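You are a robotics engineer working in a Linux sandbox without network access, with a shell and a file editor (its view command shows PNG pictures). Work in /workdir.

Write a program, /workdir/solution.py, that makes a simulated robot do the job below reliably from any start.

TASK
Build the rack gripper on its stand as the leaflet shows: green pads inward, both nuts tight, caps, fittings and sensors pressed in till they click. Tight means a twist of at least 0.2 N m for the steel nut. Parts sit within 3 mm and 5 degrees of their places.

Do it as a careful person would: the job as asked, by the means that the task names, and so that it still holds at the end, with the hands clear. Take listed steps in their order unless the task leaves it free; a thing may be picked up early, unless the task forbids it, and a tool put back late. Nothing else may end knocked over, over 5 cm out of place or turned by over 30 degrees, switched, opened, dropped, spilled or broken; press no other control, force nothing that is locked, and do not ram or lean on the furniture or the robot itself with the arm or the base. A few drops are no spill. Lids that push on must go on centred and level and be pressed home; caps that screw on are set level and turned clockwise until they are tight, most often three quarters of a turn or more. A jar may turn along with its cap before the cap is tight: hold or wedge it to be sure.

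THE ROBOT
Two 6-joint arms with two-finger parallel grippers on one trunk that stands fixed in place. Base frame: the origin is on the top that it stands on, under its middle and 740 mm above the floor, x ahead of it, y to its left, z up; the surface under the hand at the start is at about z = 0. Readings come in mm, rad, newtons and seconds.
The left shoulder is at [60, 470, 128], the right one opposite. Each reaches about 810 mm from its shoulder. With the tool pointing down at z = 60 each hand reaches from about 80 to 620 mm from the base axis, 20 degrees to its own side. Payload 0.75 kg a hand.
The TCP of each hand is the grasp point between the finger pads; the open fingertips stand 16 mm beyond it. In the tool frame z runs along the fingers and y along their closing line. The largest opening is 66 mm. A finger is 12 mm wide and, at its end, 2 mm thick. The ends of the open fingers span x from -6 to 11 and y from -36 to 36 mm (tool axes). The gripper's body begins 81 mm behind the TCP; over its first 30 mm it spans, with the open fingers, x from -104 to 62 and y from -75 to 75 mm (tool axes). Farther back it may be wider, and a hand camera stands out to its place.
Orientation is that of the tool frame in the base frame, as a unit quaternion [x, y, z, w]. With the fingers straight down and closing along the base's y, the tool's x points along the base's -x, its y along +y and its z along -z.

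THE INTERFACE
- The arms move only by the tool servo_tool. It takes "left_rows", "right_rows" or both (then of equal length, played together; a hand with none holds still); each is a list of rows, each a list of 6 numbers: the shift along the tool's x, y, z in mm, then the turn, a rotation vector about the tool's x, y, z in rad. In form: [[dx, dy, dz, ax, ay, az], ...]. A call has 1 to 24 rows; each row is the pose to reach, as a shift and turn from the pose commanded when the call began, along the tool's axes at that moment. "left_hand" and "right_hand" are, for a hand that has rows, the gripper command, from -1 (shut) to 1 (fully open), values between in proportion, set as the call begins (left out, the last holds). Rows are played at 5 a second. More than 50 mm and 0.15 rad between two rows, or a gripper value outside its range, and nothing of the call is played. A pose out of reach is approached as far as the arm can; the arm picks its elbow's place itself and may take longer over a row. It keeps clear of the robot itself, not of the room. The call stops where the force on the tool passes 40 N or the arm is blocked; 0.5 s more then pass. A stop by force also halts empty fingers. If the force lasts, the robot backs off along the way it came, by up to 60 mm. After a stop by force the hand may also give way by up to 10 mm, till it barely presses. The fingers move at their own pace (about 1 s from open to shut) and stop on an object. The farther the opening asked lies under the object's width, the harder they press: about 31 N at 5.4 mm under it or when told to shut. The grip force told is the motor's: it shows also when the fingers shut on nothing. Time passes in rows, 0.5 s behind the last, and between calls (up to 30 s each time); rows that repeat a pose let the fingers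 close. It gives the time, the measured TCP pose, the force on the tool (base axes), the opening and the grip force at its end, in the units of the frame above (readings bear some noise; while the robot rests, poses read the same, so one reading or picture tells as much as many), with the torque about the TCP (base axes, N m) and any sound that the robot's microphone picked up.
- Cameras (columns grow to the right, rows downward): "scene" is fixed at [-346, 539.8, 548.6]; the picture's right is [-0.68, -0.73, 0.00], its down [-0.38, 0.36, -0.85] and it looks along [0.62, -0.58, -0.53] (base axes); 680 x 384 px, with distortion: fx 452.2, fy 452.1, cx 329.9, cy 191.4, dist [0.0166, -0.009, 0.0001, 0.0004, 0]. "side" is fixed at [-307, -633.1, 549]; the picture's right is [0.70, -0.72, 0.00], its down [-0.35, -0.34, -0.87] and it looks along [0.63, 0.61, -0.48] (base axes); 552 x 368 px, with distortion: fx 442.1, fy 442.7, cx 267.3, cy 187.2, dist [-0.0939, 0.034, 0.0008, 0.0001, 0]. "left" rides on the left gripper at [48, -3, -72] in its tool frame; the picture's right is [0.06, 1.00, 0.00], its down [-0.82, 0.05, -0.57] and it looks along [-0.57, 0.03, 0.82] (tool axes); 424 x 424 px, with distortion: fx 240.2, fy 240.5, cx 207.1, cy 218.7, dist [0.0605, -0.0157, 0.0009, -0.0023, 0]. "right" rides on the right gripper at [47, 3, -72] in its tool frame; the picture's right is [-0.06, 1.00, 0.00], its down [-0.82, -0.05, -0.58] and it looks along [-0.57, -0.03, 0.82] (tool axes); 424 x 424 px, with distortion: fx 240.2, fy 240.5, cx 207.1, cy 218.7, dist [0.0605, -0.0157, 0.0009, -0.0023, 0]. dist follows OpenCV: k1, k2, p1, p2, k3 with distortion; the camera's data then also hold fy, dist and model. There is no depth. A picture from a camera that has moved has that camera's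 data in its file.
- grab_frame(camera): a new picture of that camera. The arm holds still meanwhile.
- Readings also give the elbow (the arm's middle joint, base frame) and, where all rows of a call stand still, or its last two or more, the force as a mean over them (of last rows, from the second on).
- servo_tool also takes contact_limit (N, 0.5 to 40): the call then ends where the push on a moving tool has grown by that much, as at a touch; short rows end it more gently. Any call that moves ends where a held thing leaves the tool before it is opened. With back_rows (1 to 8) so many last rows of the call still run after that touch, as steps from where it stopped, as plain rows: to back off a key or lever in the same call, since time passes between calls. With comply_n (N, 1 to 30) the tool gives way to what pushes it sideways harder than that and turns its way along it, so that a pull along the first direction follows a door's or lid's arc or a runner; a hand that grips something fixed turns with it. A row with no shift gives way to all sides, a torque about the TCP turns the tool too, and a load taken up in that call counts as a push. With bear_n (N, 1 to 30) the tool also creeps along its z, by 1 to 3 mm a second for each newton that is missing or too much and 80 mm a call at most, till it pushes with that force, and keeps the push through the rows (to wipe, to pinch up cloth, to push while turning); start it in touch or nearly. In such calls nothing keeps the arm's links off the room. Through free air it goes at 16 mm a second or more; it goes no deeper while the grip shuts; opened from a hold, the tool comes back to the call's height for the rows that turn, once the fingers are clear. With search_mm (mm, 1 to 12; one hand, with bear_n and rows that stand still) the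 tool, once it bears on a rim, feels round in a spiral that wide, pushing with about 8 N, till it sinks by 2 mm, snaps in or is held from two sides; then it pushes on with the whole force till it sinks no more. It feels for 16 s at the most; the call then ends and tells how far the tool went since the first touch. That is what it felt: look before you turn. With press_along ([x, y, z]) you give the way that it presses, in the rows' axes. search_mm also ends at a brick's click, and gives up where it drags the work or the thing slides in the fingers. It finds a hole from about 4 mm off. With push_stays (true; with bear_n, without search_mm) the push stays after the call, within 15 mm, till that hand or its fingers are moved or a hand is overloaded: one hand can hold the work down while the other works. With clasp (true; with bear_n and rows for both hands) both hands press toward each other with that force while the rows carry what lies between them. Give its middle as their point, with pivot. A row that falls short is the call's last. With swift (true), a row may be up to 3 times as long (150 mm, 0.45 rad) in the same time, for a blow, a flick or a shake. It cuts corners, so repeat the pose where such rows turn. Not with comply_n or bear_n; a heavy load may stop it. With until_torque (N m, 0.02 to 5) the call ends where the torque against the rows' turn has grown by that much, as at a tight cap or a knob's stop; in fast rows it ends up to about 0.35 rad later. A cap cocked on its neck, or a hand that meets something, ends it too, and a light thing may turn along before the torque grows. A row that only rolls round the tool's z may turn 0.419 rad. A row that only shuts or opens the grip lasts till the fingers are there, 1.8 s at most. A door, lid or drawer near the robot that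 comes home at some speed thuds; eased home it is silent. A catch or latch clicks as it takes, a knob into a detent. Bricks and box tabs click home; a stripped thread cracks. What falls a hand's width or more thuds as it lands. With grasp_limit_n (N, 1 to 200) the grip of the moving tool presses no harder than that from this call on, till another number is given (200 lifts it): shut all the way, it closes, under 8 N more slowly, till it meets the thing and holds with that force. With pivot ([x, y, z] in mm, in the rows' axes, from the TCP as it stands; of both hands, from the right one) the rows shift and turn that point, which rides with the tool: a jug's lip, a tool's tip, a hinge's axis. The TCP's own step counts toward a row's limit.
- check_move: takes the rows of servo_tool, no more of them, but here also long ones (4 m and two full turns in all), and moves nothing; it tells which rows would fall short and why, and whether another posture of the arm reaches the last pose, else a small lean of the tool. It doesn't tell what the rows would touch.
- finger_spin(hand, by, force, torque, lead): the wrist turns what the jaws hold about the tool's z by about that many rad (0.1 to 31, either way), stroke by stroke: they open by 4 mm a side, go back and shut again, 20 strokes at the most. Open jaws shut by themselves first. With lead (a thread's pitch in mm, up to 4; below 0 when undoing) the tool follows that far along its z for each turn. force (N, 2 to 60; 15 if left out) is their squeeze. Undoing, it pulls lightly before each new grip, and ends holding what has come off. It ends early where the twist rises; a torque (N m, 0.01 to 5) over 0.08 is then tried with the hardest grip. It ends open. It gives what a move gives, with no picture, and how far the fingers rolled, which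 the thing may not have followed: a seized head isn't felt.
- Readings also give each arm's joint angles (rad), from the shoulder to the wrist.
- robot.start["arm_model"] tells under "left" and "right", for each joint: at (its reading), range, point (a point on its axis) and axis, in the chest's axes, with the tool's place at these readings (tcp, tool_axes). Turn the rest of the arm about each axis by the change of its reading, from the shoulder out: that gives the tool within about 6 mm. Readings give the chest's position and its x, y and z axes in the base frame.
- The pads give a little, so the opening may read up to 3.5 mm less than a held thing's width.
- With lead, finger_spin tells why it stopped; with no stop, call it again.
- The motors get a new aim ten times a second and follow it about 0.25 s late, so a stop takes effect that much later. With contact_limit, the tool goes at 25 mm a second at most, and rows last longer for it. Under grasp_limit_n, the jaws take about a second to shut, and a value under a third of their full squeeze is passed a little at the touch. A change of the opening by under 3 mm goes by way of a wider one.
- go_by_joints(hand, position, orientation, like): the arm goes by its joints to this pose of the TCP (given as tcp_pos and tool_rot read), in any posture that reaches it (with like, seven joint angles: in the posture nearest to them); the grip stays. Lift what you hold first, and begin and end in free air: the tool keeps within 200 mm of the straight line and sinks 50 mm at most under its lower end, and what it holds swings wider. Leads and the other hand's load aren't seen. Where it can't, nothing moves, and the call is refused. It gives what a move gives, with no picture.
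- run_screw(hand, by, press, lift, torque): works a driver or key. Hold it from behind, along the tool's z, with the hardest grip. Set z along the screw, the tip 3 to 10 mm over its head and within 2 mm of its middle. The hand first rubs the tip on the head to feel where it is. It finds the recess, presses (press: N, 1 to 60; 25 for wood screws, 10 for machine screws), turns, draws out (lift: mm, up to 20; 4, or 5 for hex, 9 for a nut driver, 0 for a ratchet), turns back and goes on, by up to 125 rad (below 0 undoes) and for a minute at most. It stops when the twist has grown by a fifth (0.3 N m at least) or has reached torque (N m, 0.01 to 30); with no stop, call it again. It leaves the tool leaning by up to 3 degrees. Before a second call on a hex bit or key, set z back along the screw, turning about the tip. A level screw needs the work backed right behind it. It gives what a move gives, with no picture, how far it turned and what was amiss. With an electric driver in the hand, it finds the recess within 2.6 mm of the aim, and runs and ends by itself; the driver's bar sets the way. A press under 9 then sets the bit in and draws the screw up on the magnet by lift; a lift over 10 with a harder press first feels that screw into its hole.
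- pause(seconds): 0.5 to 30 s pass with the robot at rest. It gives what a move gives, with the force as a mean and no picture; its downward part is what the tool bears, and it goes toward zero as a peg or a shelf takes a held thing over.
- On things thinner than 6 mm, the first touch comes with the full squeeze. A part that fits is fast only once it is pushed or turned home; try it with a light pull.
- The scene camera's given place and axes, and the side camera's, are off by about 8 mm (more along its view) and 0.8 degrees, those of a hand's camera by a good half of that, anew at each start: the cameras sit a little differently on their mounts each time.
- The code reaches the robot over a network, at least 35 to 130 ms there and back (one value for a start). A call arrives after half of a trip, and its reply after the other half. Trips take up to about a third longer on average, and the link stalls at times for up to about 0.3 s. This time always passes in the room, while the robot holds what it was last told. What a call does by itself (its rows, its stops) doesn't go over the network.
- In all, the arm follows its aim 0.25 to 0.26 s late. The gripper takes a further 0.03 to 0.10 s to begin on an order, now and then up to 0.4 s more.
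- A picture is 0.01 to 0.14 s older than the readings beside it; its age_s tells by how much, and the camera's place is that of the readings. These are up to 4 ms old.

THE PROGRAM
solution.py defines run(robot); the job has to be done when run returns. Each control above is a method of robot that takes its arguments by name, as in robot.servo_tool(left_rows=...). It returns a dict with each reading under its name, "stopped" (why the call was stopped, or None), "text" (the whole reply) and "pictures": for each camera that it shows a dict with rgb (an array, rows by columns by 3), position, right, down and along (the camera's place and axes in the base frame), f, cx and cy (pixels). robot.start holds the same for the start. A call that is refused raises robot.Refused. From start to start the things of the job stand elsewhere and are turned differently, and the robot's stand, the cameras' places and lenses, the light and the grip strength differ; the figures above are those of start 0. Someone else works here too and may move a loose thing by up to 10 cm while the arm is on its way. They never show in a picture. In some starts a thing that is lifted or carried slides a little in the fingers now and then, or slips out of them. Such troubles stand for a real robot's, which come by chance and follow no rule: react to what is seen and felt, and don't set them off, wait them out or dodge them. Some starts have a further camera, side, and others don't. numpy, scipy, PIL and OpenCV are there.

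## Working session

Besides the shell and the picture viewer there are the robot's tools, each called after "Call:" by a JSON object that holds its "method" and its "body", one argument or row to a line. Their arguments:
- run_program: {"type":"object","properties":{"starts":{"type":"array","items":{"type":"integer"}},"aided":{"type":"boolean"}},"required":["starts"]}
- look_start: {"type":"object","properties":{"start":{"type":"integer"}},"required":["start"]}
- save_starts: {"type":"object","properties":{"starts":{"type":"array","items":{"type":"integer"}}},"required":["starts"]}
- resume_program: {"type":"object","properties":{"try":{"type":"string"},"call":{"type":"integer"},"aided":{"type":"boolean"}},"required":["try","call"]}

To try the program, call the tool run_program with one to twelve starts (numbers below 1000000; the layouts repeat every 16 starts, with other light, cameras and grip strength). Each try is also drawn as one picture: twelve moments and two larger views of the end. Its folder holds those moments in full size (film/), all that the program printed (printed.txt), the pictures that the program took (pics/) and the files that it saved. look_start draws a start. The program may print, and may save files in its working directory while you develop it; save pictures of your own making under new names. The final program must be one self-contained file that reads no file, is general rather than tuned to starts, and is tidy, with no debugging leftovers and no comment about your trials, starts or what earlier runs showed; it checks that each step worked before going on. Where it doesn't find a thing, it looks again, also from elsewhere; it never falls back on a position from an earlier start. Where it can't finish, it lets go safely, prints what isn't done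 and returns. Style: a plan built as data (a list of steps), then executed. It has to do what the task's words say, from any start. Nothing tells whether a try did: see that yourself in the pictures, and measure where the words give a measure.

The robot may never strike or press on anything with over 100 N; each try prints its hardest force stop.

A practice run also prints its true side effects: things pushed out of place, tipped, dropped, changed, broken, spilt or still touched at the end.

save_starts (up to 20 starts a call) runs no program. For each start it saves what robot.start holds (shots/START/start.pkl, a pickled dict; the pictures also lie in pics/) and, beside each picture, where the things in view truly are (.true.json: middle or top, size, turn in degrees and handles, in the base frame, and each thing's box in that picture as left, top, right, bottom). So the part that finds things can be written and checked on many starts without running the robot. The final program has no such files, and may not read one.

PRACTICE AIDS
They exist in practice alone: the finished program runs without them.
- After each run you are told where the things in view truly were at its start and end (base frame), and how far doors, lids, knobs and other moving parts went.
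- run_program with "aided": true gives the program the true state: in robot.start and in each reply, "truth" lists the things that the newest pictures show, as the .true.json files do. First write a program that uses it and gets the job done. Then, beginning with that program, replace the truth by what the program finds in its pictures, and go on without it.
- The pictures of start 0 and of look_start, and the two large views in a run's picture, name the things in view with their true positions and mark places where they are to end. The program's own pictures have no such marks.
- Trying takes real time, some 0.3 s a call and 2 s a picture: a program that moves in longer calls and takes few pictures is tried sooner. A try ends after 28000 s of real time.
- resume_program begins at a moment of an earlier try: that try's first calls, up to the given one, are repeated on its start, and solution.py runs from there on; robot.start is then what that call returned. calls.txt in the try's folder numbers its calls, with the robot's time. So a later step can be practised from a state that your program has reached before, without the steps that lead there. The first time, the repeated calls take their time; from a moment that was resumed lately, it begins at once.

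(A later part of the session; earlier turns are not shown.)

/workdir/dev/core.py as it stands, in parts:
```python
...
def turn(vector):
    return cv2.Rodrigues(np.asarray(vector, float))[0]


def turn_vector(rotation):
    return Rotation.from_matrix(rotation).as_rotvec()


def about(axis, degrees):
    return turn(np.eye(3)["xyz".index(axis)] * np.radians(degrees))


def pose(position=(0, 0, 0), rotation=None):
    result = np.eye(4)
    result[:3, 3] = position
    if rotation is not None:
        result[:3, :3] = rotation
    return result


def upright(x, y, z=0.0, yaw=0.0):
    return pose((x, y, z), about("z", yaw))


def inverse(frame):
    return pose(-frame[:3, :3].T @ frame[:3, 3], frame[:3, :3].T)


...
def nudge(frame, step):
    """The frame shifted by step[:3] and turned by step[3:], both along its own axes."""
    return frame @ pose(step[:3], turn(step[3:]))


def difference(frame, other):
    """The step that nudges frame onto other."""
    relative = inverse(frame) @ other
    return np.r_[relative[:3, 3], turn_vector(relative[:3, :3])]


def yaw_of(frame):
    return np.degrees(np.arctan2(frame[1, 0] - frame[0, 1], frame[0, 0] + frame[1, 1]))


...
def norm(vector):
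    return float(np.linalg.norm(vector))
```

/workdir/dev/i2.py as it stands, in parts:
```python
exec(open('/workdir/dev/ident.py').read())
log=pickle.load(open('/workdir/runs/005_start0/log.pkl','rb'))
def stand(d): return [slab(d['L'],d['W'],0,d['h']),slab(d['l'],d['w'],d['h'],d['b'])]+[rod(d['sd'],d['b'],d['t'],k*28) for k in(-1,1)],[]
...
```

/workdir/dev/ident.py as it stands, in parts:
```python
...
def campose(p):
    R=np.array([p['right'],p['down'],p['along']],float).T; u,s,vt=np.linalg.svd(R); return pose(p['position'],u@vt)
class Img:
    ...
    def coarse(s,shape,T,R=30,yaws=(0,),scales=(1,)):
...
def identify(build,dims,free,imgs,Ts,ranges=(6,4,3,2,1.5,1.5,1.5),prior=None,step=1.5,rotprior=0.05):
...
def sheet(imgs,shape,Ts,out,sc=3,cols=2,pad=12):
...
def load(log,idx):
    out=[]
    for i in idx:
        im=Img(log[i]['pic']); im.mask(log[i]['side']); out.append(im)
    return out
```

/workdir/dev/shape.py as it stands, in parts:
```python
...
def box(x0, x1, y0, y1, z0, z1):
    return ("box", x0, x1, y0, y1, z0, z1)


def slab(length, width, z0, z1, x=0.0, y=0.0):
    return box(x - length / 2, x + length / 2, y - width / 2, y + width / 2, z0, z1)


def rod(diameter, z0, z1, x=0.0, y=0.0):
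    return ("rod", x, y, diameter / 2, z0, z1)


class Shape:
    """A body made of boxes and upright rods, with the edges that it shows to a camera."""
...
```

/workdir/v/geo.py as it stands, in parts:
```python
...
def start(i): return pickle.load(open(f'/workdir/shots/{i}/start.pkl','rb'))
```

View /workdir/v/a.png

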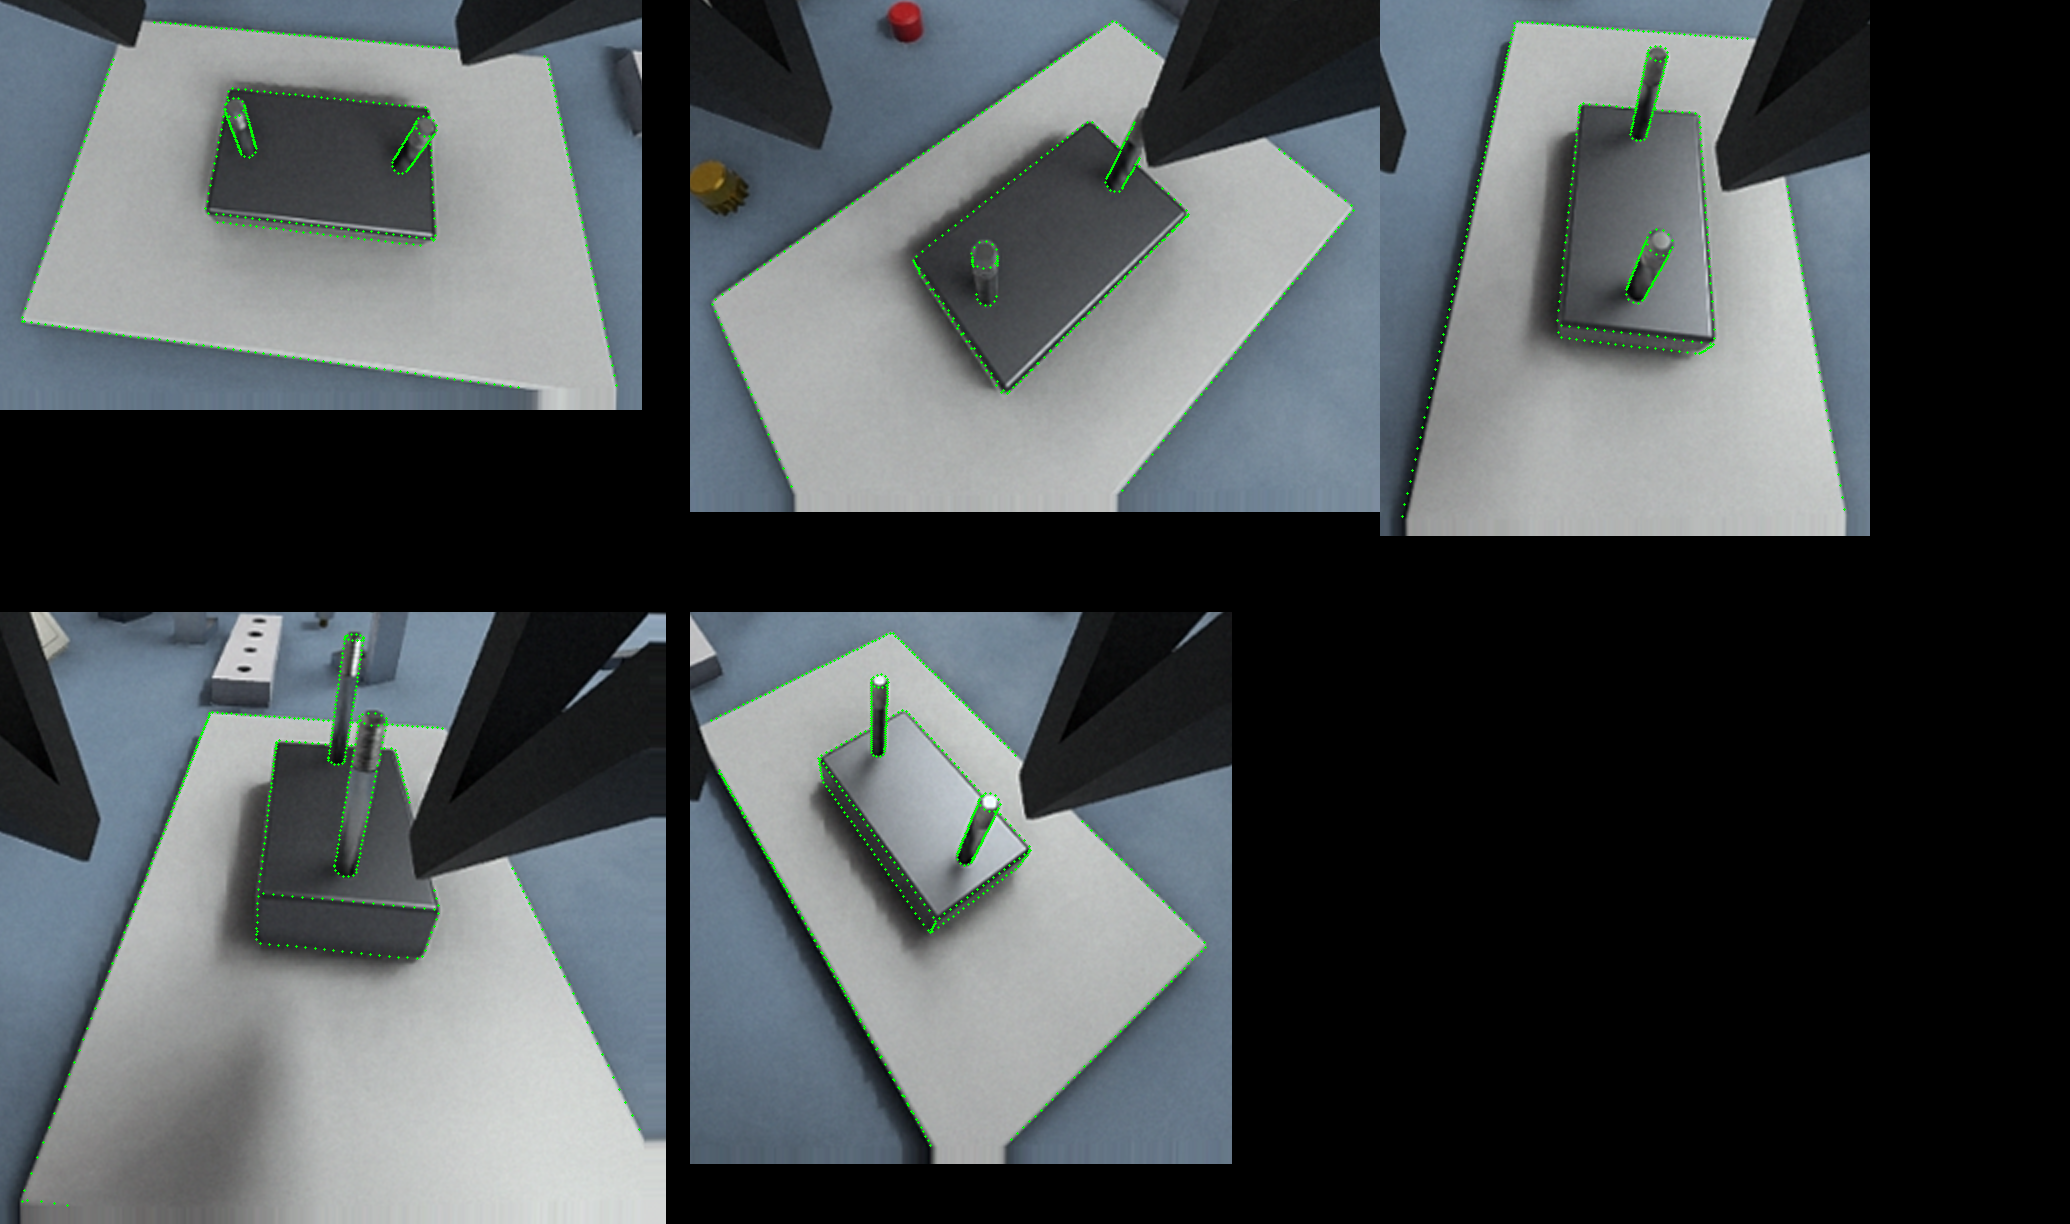

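```bash
cd /workdir; cat > dev/i3.py <<'E'
exec(open('/workdir/dev/ident.py').read())
log=pickle.load(open('/workdir/runs/005_start0/log.pkl','rb'))
def rep(imgs,Ts):
    for im,T in zip(imgs,Ts): W=im.T@T; print('   ',W[:3,3].round(1),yaw_of(W).round(1),W[:3,2].round(3))
# jaw frame: +x towards the block's end, origin at bounding box middle
def jaw(d):
    s=[box(d['b0'],58.5,-d['W'],d['W'],0,d['H']),box(-58.5,d['b0'],d['W']-d['rw'],d['W'],0,d['rh']),slab(d['pw'],d['pw'],d['H'],d['ph'],d['px'],d['py']),rod(d['pd'],d['ph'],d['top'],d['px'],d['py'])]
    s+=[box(d['t0']+k*np.pi-d['tw']/2,d['t0']+k*np.pi+d['tw']/2,d['W']-d['rw']-d['td'],d['W']-d['rw'],0,d['th']) for k in range(13)]
    return s,[]
dims=dict(b0=22.5,W=18.5,H=22,rw=9.5,rh=10,pw=10,ph=32,px=33,py=0,pd=6,top=41,t0=-45,tw=1.4,td=2,th=9)
imgs=load(log,[32,33,34,35,36,37]); sh=Shape(*jaw(dims))
Ts=[im.coarse(sh,inverse(im.T)@upright(527,-286,0,154),yaws=(-6,-4,-2,0,2,4,6),scales=(.92,.96,1,1.04,1.08))[0] for im in imgs]
rep(imgs,Ts)
dims,Ts=identify(jaw,dims,[k for k in dims if k not in('t0','tw','td','th')],imgs,Ts,step=2.5,ranges=(8,6,4,3,2,1.5),rotprior=0.02); rep(imgs,Ts)
sheet(imgs,Shape(*jaw(dims),step=1.5),Ts,'/workdir/v/a.png',3,3)
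def fin(d):
    return [box(-20.5,20.5,-d['W'],d['W'],0,d['fh']),box(d['u'],20.5,-d['W'],d['W'],d['fh'],d['t0']),box(d['tx'],20.5,-d['W'],d['W'],d['t0'],79),box(d['px'],d['u'],-d['pw'],d['pw'],d['p0'],d['p1'])],[slab(d['hw'],d['hw'],0,d['fh'],d['hx'])]
dims=dict(W=12,fh=10,u=12.5,t0=75,tx=4.5,px=8.5,pw=11,p0=45,p1=75,hw=11,hx=-8.5)
imgs=load(log,[22,23,24,25,26,27,28]); sh=Shape(*fin(dims))
Ts=[im.coarse(sh,inverse(im.T)@upright(286,-163,0,125),yaws=(-6,-4,-2,0,2,4,6),scales=(.92,.96,1,1.04,1.08))[0] for im in imgs]
rep(imgs,Ts)
dims,Ts=identify(fin,dims,list(dims),imgs,Ts,step=2,ranges=(8,6,4,3,2,1.5),rotprior=0.02); rep(imgs,Ts)
sheet(imgs,Shape(*fin(dims),step=1.5),Ts,'/workdir/v/b.png',3,4)
E
time python3 dev/i3.py
```

```text
    [ 520.6 -282.1  -15.4] 158.1 [ 0.059 -0.034  0.998]
    [ 522.9 -293.4    4.2] 158.1 [0.022 0.04  0.999]
    [ 518.5 -291.    -7.1] 161.6 [0.051 0.054 0.997]
    [ 518.4 -289.3    4.1] 158.0 [0.046 0.018 0.999]
    [ 528.9 -285.5    0. ] 156.2 [-0.011 -0.003  1.   ]
    [ 523.8 -283.5   -7. ] 153.6 [ 0.012 -0.025  1.   ]
med res 0.316 {'b0': 22.62, 'W': 18.39, 'H': 21.02, 'rw': 10.15, 'rh': 9.31, 'pw': 9.43, 'ph': 30.97, 'px': 33.41, 'py': -0.25, 'pd': 6.67, 'top': 36.72}
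    [ 519.4 -283.9  -10.5] 157.6 [ 0.103 -0.016  0.995]
    [ 523.8 -292.7    0.6] 156.4 [-0.014  0.079  0.997]
    [ 519.  -290.3   -6.5] 159.2 [0.025 0.052 0.998]
    [ 520.7 -289.6    0.7] 156.6 [-0.001  0.018  1.   ]
    [ 5.276e+02 -2.855e+02 -2.000e-01] 155.0 [0.045 0.026 0.999]
    [ 523.4 -284.5   -6.7] 154.0 [0.028 0.014 0.999]
    [ 288.4 -166.8    8.1] 126.6 [-0.021  0.013  1.   ]
    [ 294.1 -168.6   -0.8] 128.2 [-0.039  0.029  0.999]
    [ 299.2 -170.     5. ] 126.4 [-0.064  0.031  0.997]
    [ 289.4 -173.3   -8.3] 129.9 [-0.036  0.069  0.997]
    [ 281.1 -153.9    1.5] 131.8 [ 0.013 -0.037  0.999]
    [ 287.8 -158.6    0.3] 129.4 [-0.009 -0.021  1.   ]
    [ 290.7 -155.8   -0.6] 125.8 [-0.022 -0.036  0.999]
med res 0.205 {'W': 12.06, 'fh': 10.14, 'u': 13.96, 't0': 75.48, 'tx': 3.46, 'px': 9.65, 'pw': 11.42, 'p0': 45.68, 'p1': 75.56, 'hw': 10.61, 'hx': -8.34}
    [ 2.913e+02 -1.668e+02  1.000e-01] 127.6 [-0.039  0.043  0.998]
    [ 294.6 -169.    -1.7] 127.9 [-0.047  0.057  0.997]
    [ 2.984e+02 -1.690e+02 -2.000e-01] 127.6 [-0.053  0.055  0.997]
    [ 289.  -172.9   -8.2] 129.0 [-0.04   0.068  0.997]
    [ 284.2 -158.4    2.3] 129.4 [-0.047  0.014  0.999]
    [ 286.9 -157.5   -1.1] 129.3 [ 0.005 -0.039  0.999]
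    [ 290.2 -157.4   -1.2] 127.7 [-0.02  -0.004  1.   ]
real	0m31.038s
user	0m36.330s
sys	0m0.474s
```

View /workdir/v/a.png

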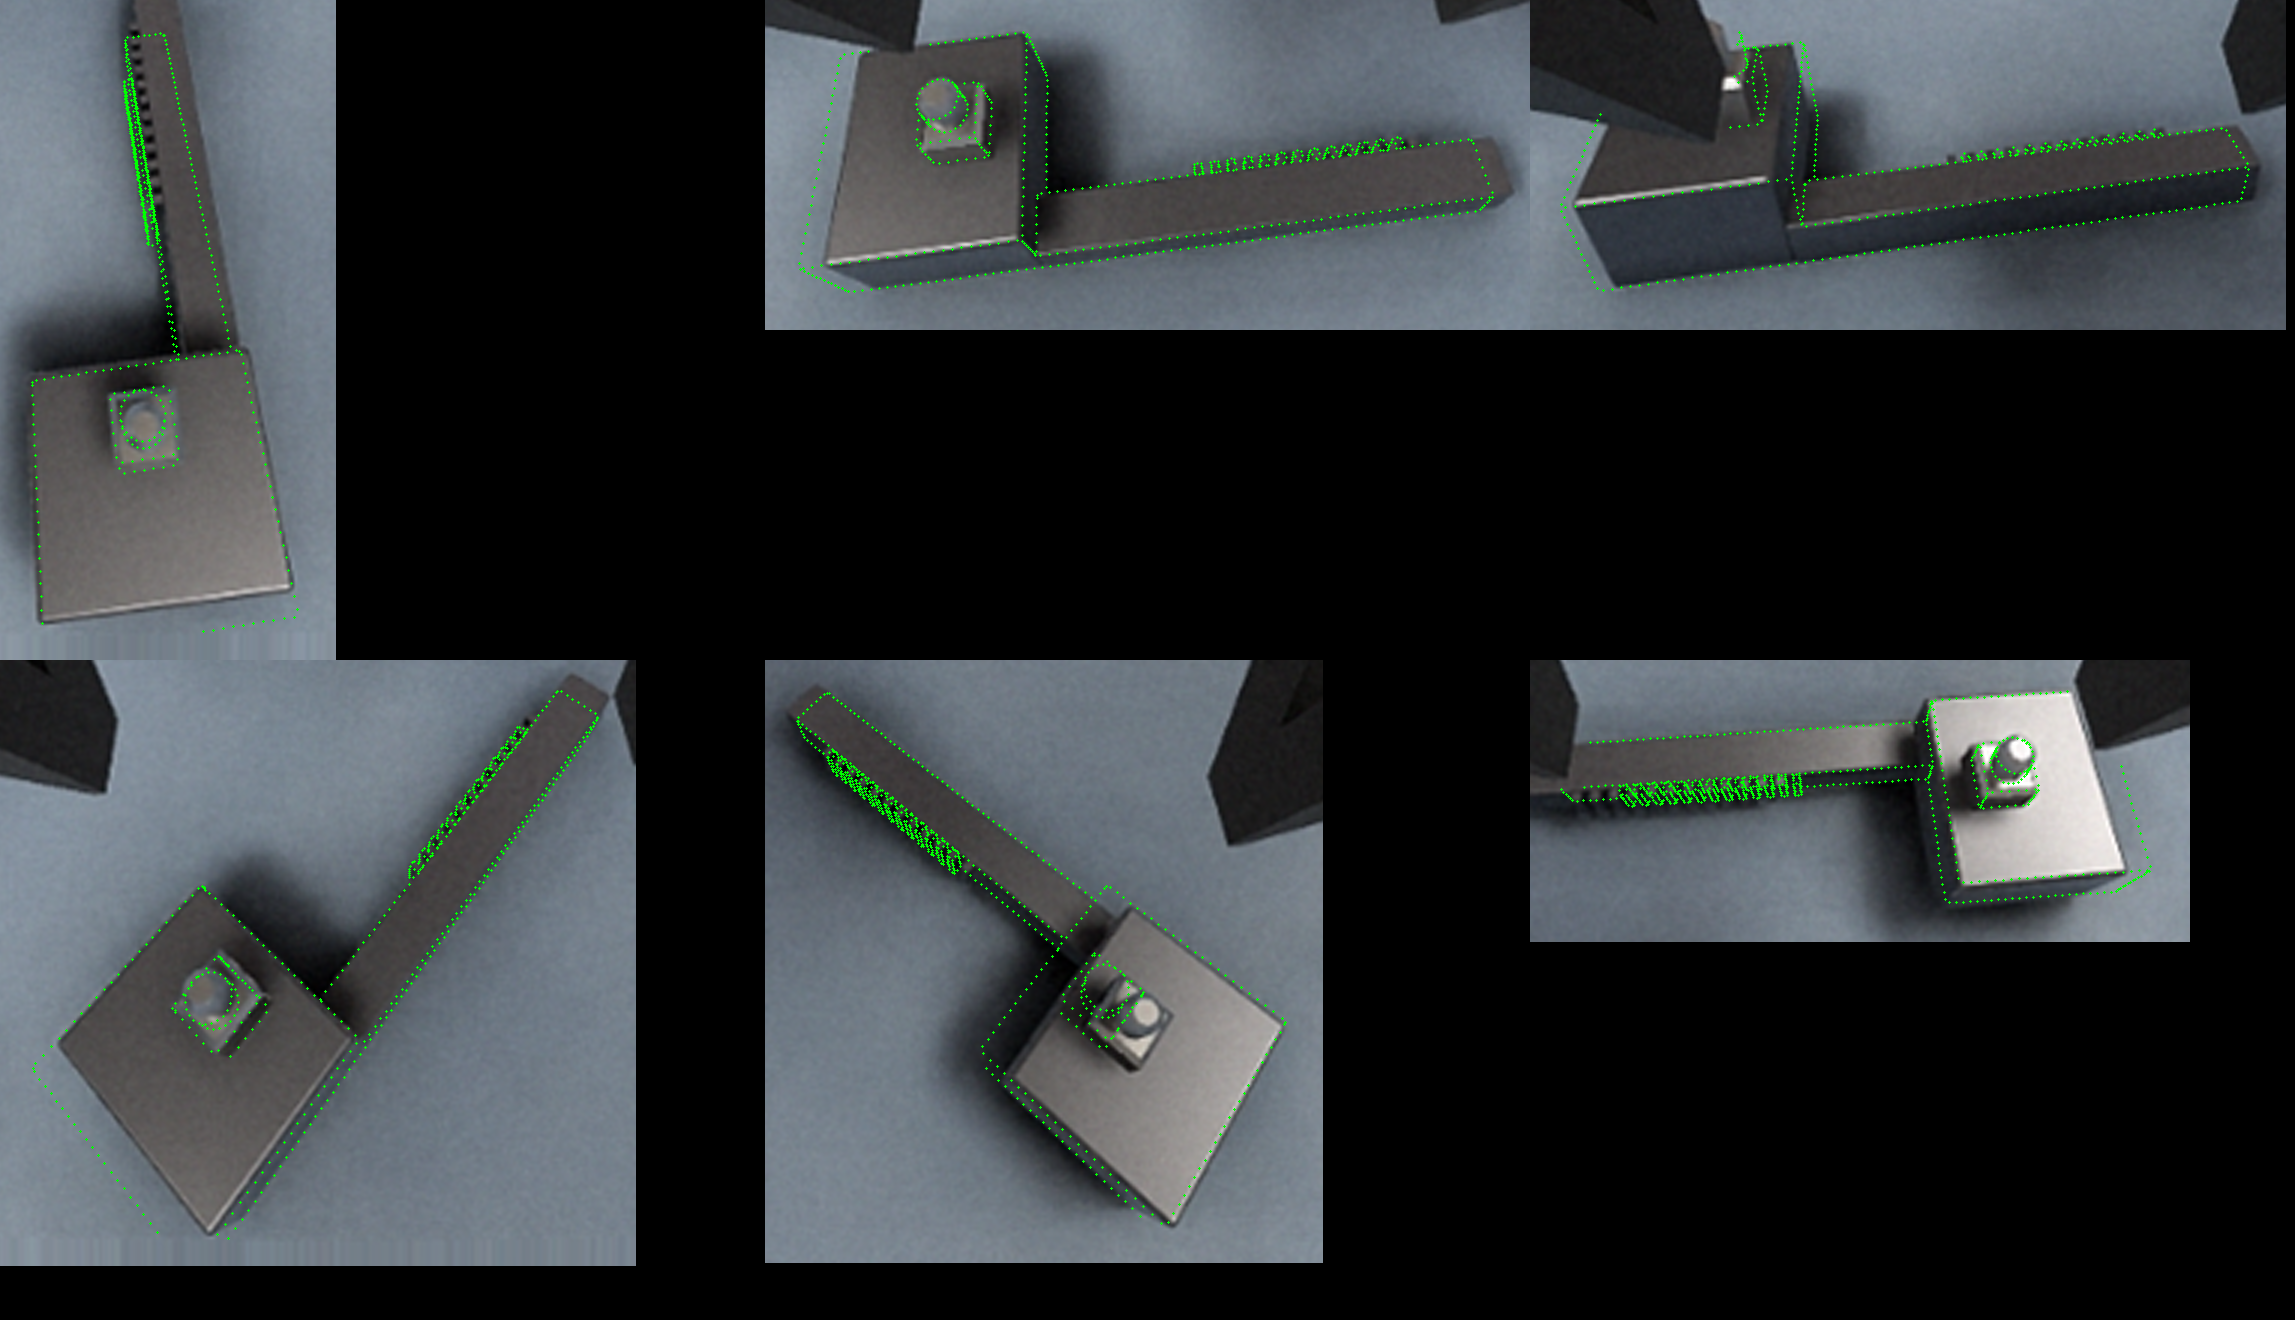

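View /workdir/v/b.png

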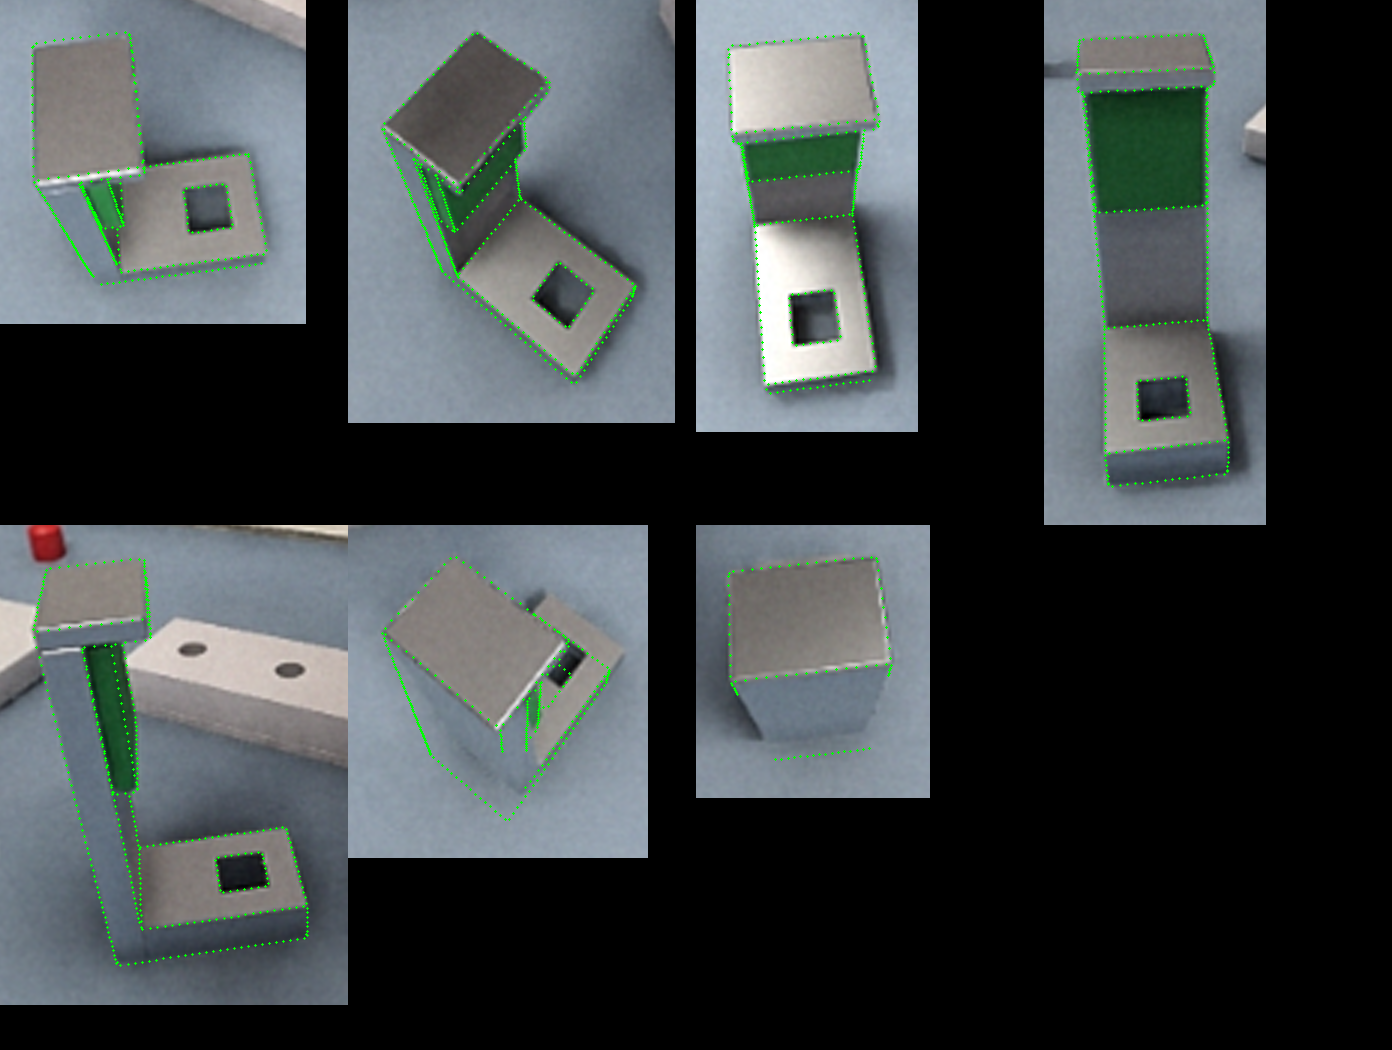

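```bash
cd /workdir; cat > dev/k1.py <<'E'
exec(open('/workdir/dev/ident.py').read())
np.set_printoptions(precision=2,suppress=True,linewidth=150)
log=pickle.load(open('/workdir/runs/005_start0/log.pkl','rb'))
st=log[0]['rep']
def fk(side,q):
    m=st['arm_model'][side]; T=np.eye(4)
    for a,p,q0,qq in zip(m['axis'],m['point'],m['at'],q):
        R=turn(np.array(a)*(qq-q0)); T=T@pose(np.array(p)-R@np.array(p),R)
    return pose((0,0,128))@T@pose(m['tcp'],np.array(m['tool_axes']).T)
for e in log[1::3]:
    s=e['side']; r=e['rep']; T=pose(r[s+'_tcp_pos'],Rotation.from_quat(r[s+'_tool_rot']).as_matrix())
    d=difference(fk(s,r[s+'_joint angles']),T); c=inverse(T)@campose(e['pic'])
    print(s,d[:3],np.degrees(d[3:]),'cam',c[:3,3],np.degrees(turn_vector(c[:3,:3])),np.array(r[s+'_joint angles']),r['chest position'])
E
python3 dev/k1.py
```

```text
left [ 0.    0.01 -0.31] [ 0.04 -0.04  0.05] cam [ 46.76  -4.57 -71.55] [-28.05 -26.5   83.71] [1.02 0.49 0.   1.15 0.   1.49 1.02] [-0.1, -0.1, 127.9]
left [ 0.39 -0.45 -0.17] [ 0.03  0.14 -0.03] cam [ 46.01  -2.34 -70.86] [-28.13 -26.59  83.73] [ 0.84  0.31  0.    1.73  0.3   0.85 -0.9 ] [-0.1, -0.1, 127.9]
left [0.2  0.03 0.07] [ 0.02  0.06 -0.03] cam [ 46.    -2.26 -71.74] [-28.18 -26.53  83.73] [ 0.62  0.06  0.    2.08  0.01  0.99 -0.95] [-0.1, -0.1, 127.9]
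left [ 0.18 -0.17  0.02] [-0.09 -0.05 -0.03] cam [ 45.54  -3.04 -71.68] [-28.03 -26.54  83.72] [ 0.78  0.67  0.    1.17  0.    1.29 -0.27] [-0.1, -0.1, 127.9]
left [ 0.03  0.32 -0.21] [-0.1  -0.04 -0.1 ] cam [ 46.24  -2.05 -71.72] [-28.05 -26.5   83.76] [ 1.3  -0.06  0.    2.22 -0.09  1.12 -0.4 ] [-0.1, -0.1, 127.9]
left [ 0.06  0.05 -0.2 ] [-0.09 -0.07  0.04] cam [ 45.8   -3.33 -71.37] [-28.04 -26.59  83.72] [ 1.16 -0.24  0.    2.42 -0.01  0.96  0.29] [-0.1, -0.1, 127.9]
left [ 0.2  -0.01  0.13] [-0.02 -0.03  0.03] cam [ 46.31  -3.42 -70.99] [-28.05 -26.5   83.65] [ 1.65  0.03  0.    2.28 -0.62  0.65  1.42] [-0.1, -0.1, 127.9]
right [-0.02  0.08  0.14] [-0.05 -0.01 -0.07] cam [ 46.75   3.93 -72.15] [-26.75 -28.71  90.25] [0.93 0.12 0.   1.8  0.   1.21 0.32] [-0.1, -0.1, 127.9]
right [ 0.22 -0.32 -0.59] [ 0.04 -0.01  0.01] cam [ 46.64   2.2  -71.49] [-26.7  -28.51  90.33] [ 0.63  0.15  0.    1.95  0.41  1.05 -1.76] [-0.1, -0.1, 127.9]
right [-0.33 -0.06 -0.18] [ 0.05 -0.07  0.06] cam [ 48.37   3.25 -71.79] [-26.92 -28.57  90.34] [0.95 0.12 0.   1.8  0.   1.21 1.9 ] [-0.1, -0.1, 127.9]
right [ 0.3  -0.01 -0.03] [ 0.04 -0.02 -0.  ] cam [ 46.24   2.89 -72.05] [-26.73 -28.52  90.25] [ 1.37  0.25  0.    1.86 -0.01  1.02  0.15] [-0.1, -0.1, 127.9]
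right [ 0.12 -0.05  0.21] [0.02 0.16 0.07] cam [ 46.82   3.01 -71.61] [-26.89 -28.63  90.22] [ 0.2   0.38  0.    1.67  0.37  0.9  -1.12] [-0.1, -0.1, 127.9]
right [-0.3  -0.01  0.25] [ 0.12 -0.05  0.05] cam [ 48.51   2.24 -72.46] [-26.92 -28.47  90.38] [0.37 0.55 0.   1.26 0.01 1.32 2.39] [-0.1, -0.1, 127.9]
right [-0.   -0.68  0.08] [ 0.04  0.06 -0.08] cam [ 47.87   2.15 -71.95] [-26.97 -28.63  90.32] [ 0.52  0.53  0.    1.38 -0.01  1.6   3.06] [-0.1, -0.1, 127.9]
right [-0.06 -0.27 -0.06] [-0.06 -0.02 -0.06] cam [ 48.05   2.46 -72.3 ] [-26.77 -28.62  90.37] [ 0.51  0.53  0.    1.38 -0.01  1.6   3.06] [-0.1, -0.1, 127.9]
```

```bash
cd /workdir; cat > dev/xlib2.py <<'E'
import pickle, time
np.set_printoptions(precision=2, suppress=True, linewidth=170)
DOWN = np.diag([-1., 1., -1.])
def ry(a): return turn([0, a, 0])
def rz(a): return turn([0, 0, a])
class Arm:
    def __init__(s, robot, side):
        s.r = robot; s.side = side; s.sg = -1 if side == 'left' else 1
        s.S = np.array([60, -470 * s.sg, 128.]); s.take(robot.start); s.cmd = s.T.copy()
    def take(s, rep):
        s.rep = rep
        s.T = pose(rep[s.side + '_tcp_pos'], Rotation.from_quat(rep[s.side + '_tool_rot']).as_matrix())
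        s.F = np.array(rep[s.side + '_ft_force']); s.M = np.array(rep[s.side + '_ft_torque']); s.w = rep[s.side + '_grip_width']
        s.q = np.array(rep[s.side + '_joint angles'])[[0, 1, 3, 4, 5, 6]] * [s.sg, 1, 1, s.sg, 1, s.sg]
    def fk(s, q):
        return pose(s.S, rz(q[0]) @ ry(q[1])) @ pose((60, 0, 300), ry(q[2])) @ pose((0, 0, 300), rz(q[3]) @ ry(q[4])) @ pose((0, 0, 199.8), rz(q[5]))
    def ik(s, T):
        w = T[:3, 3] - 199.8 * T[:3, 2] - s.S; d = norm(w); L1 = np.hypot(60, 300)
        if d > 603: return None
        q1 = np.arctan2(w[1], w[0]); a = np.arctan2(np.hypot(w[0], w[1]), w[2])
        up = a - np.arccos((L1 ** 2 + d * d - 300 ** 2) / (2 * L1 * d)); fo = a + np.arccos((300 ** 2 + d * d - L1 ** 2) / (600 * d))
        M = (rz(q1) @ ry(fo)).T @ T[:3, :3]; q2 = up - np.arctan2(60, 300)
        return np.array([q1, q2, fo - q2, np.arctan2(M[1, 2], M[0, 2]), np.arccos(M[2, 2]), np.arctan2(M[2, 1], -M[2, 0])])
    def play(s, poses, grip=None, **kw):
        for k in range(0, len(poses), 24):
            ch = poses[k:k + 24]
            a = {s.side + '_rows': [[float(x) for x in difference(s.cmd, T)] for T in ch]}
            if grip is not None: a[s.side + '_hand'] = grip
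            rep = s.r.servo_tool(**a, **kw); s.take(rep); s.cmd = ch[-1]
            if rep['stopped'] or 'out of reach' in rep['text']:
                print('STOP', rep['stopped'], rep['text'][-500:]); s.cmd = s.T.copy(); break
        return rep
    def line(s, T, step=45, astep=0.14, hold=0, **kw):
        d = difference(s.cmd, T); n = int(max(1, np.ceil(norm(d[:3]) / step), np.ceil(norm(d[3:]) / astep)))
        return s.play([nudge(s.cmd, d * min(1, (i + 1) / n)) for i in range(n + hold)], **kw)
    def joint(s, T, hold=0, **kw):
        q0, q1 = s.ik(s.cmd), s.ik(T)
        P = [s.fk(q0 + (q1 - q0) * t) for t in np.linspace(0, 1, 41)]
        D = np.array([difference(a, b) for a, b in zip(P, P[1:])])
        c = np.r_[0, np.cumsum(np.maximum(np.linalg.norm(D[:, :3], axis=1) / 45, np.linalg.norm(D[:, 3:], axis=1) / 0.14))]
        n = max(1, int(np.ceil(c[-1]))); ts = np.interp(np.arange(1, n + 1) / n * c[-1], c, np.linspace(0, 1, 41))
        return s.play([s.fk(q0 + (q1 - q0) * t) for t in ts] + [T] * hold, **kw)
LOG = []
def note(arm, tag, pic=None):
    LOG.append(dict(tag=tag, side=arm.side, pic=pic, rep={k: v for k, v in arm.rep.items() if k != 'pictures'}, cmd=arm.cmd.copy(), T=arm.T.copy(), q=arm.q.copy(), qc=arm.ik(arm.cmd), F=arm.F, M=arm.M))
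def shot(robot, arm, tag=''):
    note(arm, tag, robot.grab_frame(camera=arm.side)['pictures'][arm.side])
def save(name='log.pkl'): pickle.dump(LOG, open(name, 'wb'))
def tool(p, yaw=0, tilt=0): return pose(p, about('z', yaw) @ about('y', -tilt) @ DOWN)
E
cat > dev/x2.py <<'E'
def run(robot):
    t0 = time.time(); print('began', t0)
    L = Arm(robot, 'left'); Rr = Arm(robot, 'right')
    rng = np.random.default_rng(1)
    park = {'left': tool([230, 400, 250], -20), 'right': tool([230, -400, 250], 20)}
    Rr.joint(park['right'])
    for arm in (L, Rr):
        ps = []
        while len(ps) < 34:
            p = np.array([rng.uniform(130, 470), rng.uniform(-90, 330) * -arm.sg if arm is Rr else rng.uniform(-60, 380), rng.uniform(130, 260)])
            if p[0] > 400 and p[1] > -230: continue
            to = np.array([320, 40]) - p[:2]
            if norm(to) < 40: yaw = rng.uniform(-120, 120)
            else: yaw = np.degrees(np.arctan2(to[1], to[0])) + rng.uniform(-15, 15)
            el = np.degrees(np.arctan2(norm(to) + 48, p[2] + 72))
            tilt = rng.choice([0, np.clip(el - 20, -25, 25), -15])
            if el - tilt > 48: continue
            T = tool(p, yaw, tilt); q = arm.ik(T)
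            if q is None or abs(q[5]) > 2.8 or q[2] < 0.45 or q[4] > 2.1 or q[4] < 0.4 or q[1] > 1.15: continue
            ps.append((q[5], T))
        ps.sort(key=lambda a: a[0]); ps = ps[::2] + ps[1::2][::-1]
        for _, T in ps:
            arm.joint(T, hold=1); shot(robot, arm, 'cal')
        arm.joint(park[arm.side])
    print('cal done', time.time() - t0)
    arm = L
    arm.joint(tool([310, 60, 130], -40), hold=2)
    q0 = arm.ik(arm.cmd)
    for j, st in enumerate([.003, .004, .005, .008, .008, .008]):
        for k in [1, 2, 3, 4, 5, 6, 5, 4, 3, 2, 1, 0, -1, -2, -3, 0]:
            q = q0.copy(); q[j] += k * st
            arm.play([arm.fk(q)]); note(arm, f'step{j}')
            if k in (6, -3, 3): shot(robot, arm, f'pic{j}')
    for k in range(4):
        arm.take(robot.pause(seconds=2)); note(arm, 'pause')
    for g in (0.5, 0, -0.5, -1):
        arm.play([arm.cmd], grip=g); shot(robot, arm, 'grip'); Rr.play([Rr.cmd], grip=g); shot(robot, Rr, 'grip')
    save(); print('ended', time.time() - t0, arm.rep['time'])
E
cat dev/core.py dev/xlib2.py dev/x2.py > solution.py; python3 - <<'E'
exec(open('/workdir/solution.py').read())
class R: start=pickle.load(open('/workdir/shots/0/start.pkl','rb'))
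for s in('left','right'):
    a=Arm(R,s); print(a.q,a.ik(a.T),difference(a.T,a.fk(a.q)))
E
```

```text
[-0.89  0.2   1.35 -0.    1.61 -0.89] [-0.89  0.2   1.35  0.    1.6  -0.89] [-0.35 -0.09  0.01 -0.    0.    0.  ]
[0.91 0.33 1.02 0.   1.81 0.9 ] [ 0.91  0.32  1.02 -0.    1.81  0.9 ] [-0.13  0.35  0.58  0.    0.   -0.  ]
```

Call:
{"method": "run_program", "body": {
  "starts": [0,16,32]
}}

```text
start 0: the program ran to its end; ended at 221 s after 280 calls; force stops 0; side effects: none; picture: runs/006_start0/film.png
truly, at the start (base frame, mm): wrist plate middle [326.0, 291.0, 5.0], turned 90.0 degrees; gripper housing middle [148.0, 258.0, 9.0], turned -8.0 degrees; brass pinion middle [415.0, 123.0, 11.0], turned 45.0 degrees; gripper cover middle [449.0, 315.0, 4.0], turned -9.0 degrees; toothed jaw middle [52.0, -212.0, 21.0], turned -155.0 degrees; gripper finger middle [413.0, -223.0, 40.0], turned 84.0 degrees; toothed jaw middle [527.0, -286.0, 21.0], turned 154.0 degrees; gripper finger middle [286.0, -163.0, 40.0], turned 125.0 degrees; steel nut middle [263.0, -384.0, 8.0], turned -147.0 degrees; finger cap middle [443.0, 17.0, 8.0], turned -137.0 degrees; air fitting middle [118.0, 107.0, 14.0], turned 63.0 degrees; jaw sensor middle [136.0, -38.0, 20.0], turned 119.0 degrees; steel nut middle [182.0, -135.0, 8.0], turned -54.0 degrees; finger cap middle [127.0, -114.0, 8.0], turned -100.0 degrees; air fitting middle [310.0, -267.0, 14.0], turned -112.0 degrees; jaw sensor middle [398.0, -329.0, 20.0], turned -81.0 degrees
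truly, at the end (base frame, mm): wrist plate middle [326.0, 291.0, 5.0], turned 90.0 degrees; gripper housing middle [148.0, 258.0, 9.0], turned -8.0 degrees; brass pinion middle [415.0, 123.0, 11.0], turned 45.0 degrees; gripper cover middle [449.0, 315.0, 4.0], turned -9.0 degrees; toothed jaw middle [52.0, -212.0, 21.0], turned -155.0 degrees; gripper finger middle [413.0, -223.0, 40.0], turned 84.0 degrees; toothed jaw middle [527.0, -286.0, 21.0], turned 154.0 degrees; gripper finger middle [286.0, -163.0, 40.0], turned 125.0 degrees; steel nut middle [263.0, -384.0, 8.0], turned -147.0 degrees; finger cap middle [443.0, 17.0, 8.0], turned -137.0 degrees; air fitting middle [118.0, 107.0, 14.0], turned 63.0 degrees; jaw sensor middle [136.0, -38.0, 20.0], turned 119.0 degrees; steel nut middle [182.0, -135.0, 8.0], turned -54.0 degrees; finger cap middle [127.0, -114.0, 8.0], turned -100.0 degrees; air fitting middle [310.0, -267.0, 14.0], turned -112.0 degrees; jaw sensor middle [398.0, -329.0, 20.0], turned -81.0 degrees
began 1797970851.4712415
cal done 173.6429934501648
ended 287.29327368736267 220.2

start 16: the program ran to its end; ended at 220 s after 280 calls; force stops 0; side effects: none; picture: runs/006_start16/film.png
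truly, at the start (base frame, mm): wrist plate middle [326.0, 291.0, 5.0], turned 90.0 degrees; gripper housing middle [148.0, 258.0, 9.0], turned -8.0 degrees; brass pinion middle [415.0, 123.0, 11.0], turned 45.0 degrees; gripper cover middle [449.0, 315.0, 4.0], turned -9.0 degrees; toothed jaw middle [52.0, -212.0, 21.0], turned -155.0 degrees; gripper finger middle [413.0, -223.0, 40.0], turned 84.0 degrees; toothed jaw middle [527.0, -286.0, 21.0], turned 154.0 degrees; gripper finger middle [286.0, -163.0, 40.0], turned 125.0 degrees; steel nut middle [263.0, -384.0, 8.0], turned -147.0 degrees; finger cap middle [443.0, 17.0, 8.0], turned -137.0 degrees; air fitting middle [118.0, 107.0, 14.0], turned 63.0 degrees; jaw sensor middle [136.0, -38.0, 20.0], turned 119.0 degrees; steel nut middle [182.0, -135.0, 8.0], turned -54.0 degrees; finger cap middle [127.0, -114.0, 8.0], turned -100.0 degrees; air fitting middle [310.0, -267.0, 14.0], turned -112.0 degrees; jaw sensor middle [398.0, -329.0, 20.0], turned -81.0 degrees
truly, at the end (base frame, mm): wrist plate middle [326.0, 291.0, 5.0], turned 90.0 degrees; gripper housing middle [148.0, 258.0, 9.0], turned -8.0 degrees; brass pinion middle [415.0, 123.0, 11.0], turned 45.0 degrees; gripper cover middle [449.0, 315.0, 4.0], turned -9.0 degrees; toothed jaw middle [52.0, -212.0, 21.0], turned -155.0 degrees; gripper finger middle [413.0, -223.0, 40.0], turned 84.0 degrees; toothed jaw middle [527.0, -286.0, 21.0], turned 154.0 degrees; gripper finger middle [286.0, -163.0, 40.0], turned 125.0 degrees; steel nut middle [263.0, -384.0, 8.0], turned -147.0 degrees; finger cap middle [443.0, 17.0, 8.0], turned -137.0 degrees; air fitting middle [118.0, 107.0, 14.0], turned 63.0 degrees; jaw sensor middle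 [136.0, -38.0, 20.0], turned 119.0 degrees; steel nut middle [182.0, -135.0, 8.0], turned -54.0 degrees; finger cap middle [127.0, -114.0, 8.0], turned -100.0 degrees; air fitting middle [310.0, -267.0, 14.0], turned -112.0 degrees; jaw sensor middle [398.0, -329.0, 20.0], turned -81.0 degrees
began 1797970851.7121696
cal done 175.11032629013062
ended 290.1905105113983 219.0

start 32: the program ran to its end; ended at 240 s after 280 calls; force stops 0; side effects: none; picture: runs/006_start32/film.png
truly, at the start (base frame, mm): wrist plate middle [326.0, 291.0, 5.0], turned 90.0 degrees; gripper housing middle [148.0, 258.0, 9.0], turned -8.0 degrees; brass pinion middle [415.0, 123.0, 11.0], turned 45.0 degrees; gripper cover middle [449.0, 315.0, 4.0], turned -9.0 degrees; toothed jaw middle [52.0, -212.0, 21.0], turned -155.0 degrees; gripper finger middle [413.0, -223.0, 40.0], turned 84.0 degrees; toothed jaw middle [527.0, -286.0, 21.0], turned 154.0 degrees; gripper finger middle [286.0, -163.0, 40.0], turned 125.0 degrees; steel nut middle [263.0, -384.0, 8.0], turned -147.0 degrees; finger cap middle [443.0, 17.0, 8.0], turned -137.0 degrees; air fitting middle [118.0, 107.0, 14.0], turned 63.0 degrees; jaw sensor middle [136.0, -38.0, 20.0], turned 119.0 degrees; steel nut middle [182.0, -135.0, 8.0], turned -54.0 degrees; finger cap middle [127.0, -114.0, 8.0], turned -100.0 degrees; air fitting middle [310.0, -267.0, 14.0], turned -112.0 degrees; jaw sensor middle [398.0, -329.0, 20.0], turned -81.0 degrees
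truly, at the end (base frame, mm): wrist plate middle [326.0, 291.0, 5.0], turned 90.0 degrees; gripper housing middle [148.0, 258.0, 9.0], turned -8.0 degrees; brass pinion middle [415.0, 123.0, 11.0], turned 45.0 degrees; gripper cover middle [449.0, 315.0, 4.0], turned -9.0 degrees; toothed jaw middle [52.0, -212.0, 21.0], turned -155.0 degrees; gripper finger middle [413.0, -223.0, 40.0], turned 84.0 degrees; toothed jaw middle [527.0, -286.0, 21.0], turned 154.0 degrees; gripper finger middle [286.0, -163.0, 40.0], turned 125.0 degrees; steel nut middle [263.0, -384.0, 8.0], turned -147.0 degrees; finger cap middle [443.0, 17.0, 8.0], turned -137.0 degrees; air fitting middle [118.0, 107.0, 14.0], turned 63.0 degrees; jaw sensor middle [136.0, -38.0, 20.0], turned 119.0 degrees; steel nut middle [182.0, -135.0, 8.0], turned -54.0 degrees; finger cap middle [127.0, -114.0, 8.0], turned -100.0 degrees; air fitting middle [310.0, -267.0, 14.0], turned -112.0 degrees; jaw sensor middle [398.0, -329.0, 20.0], turned -81.0 degrees
began 1797970849.4515607
cal done 177.94623970985413
ended 300.26331782341003 239.0
```

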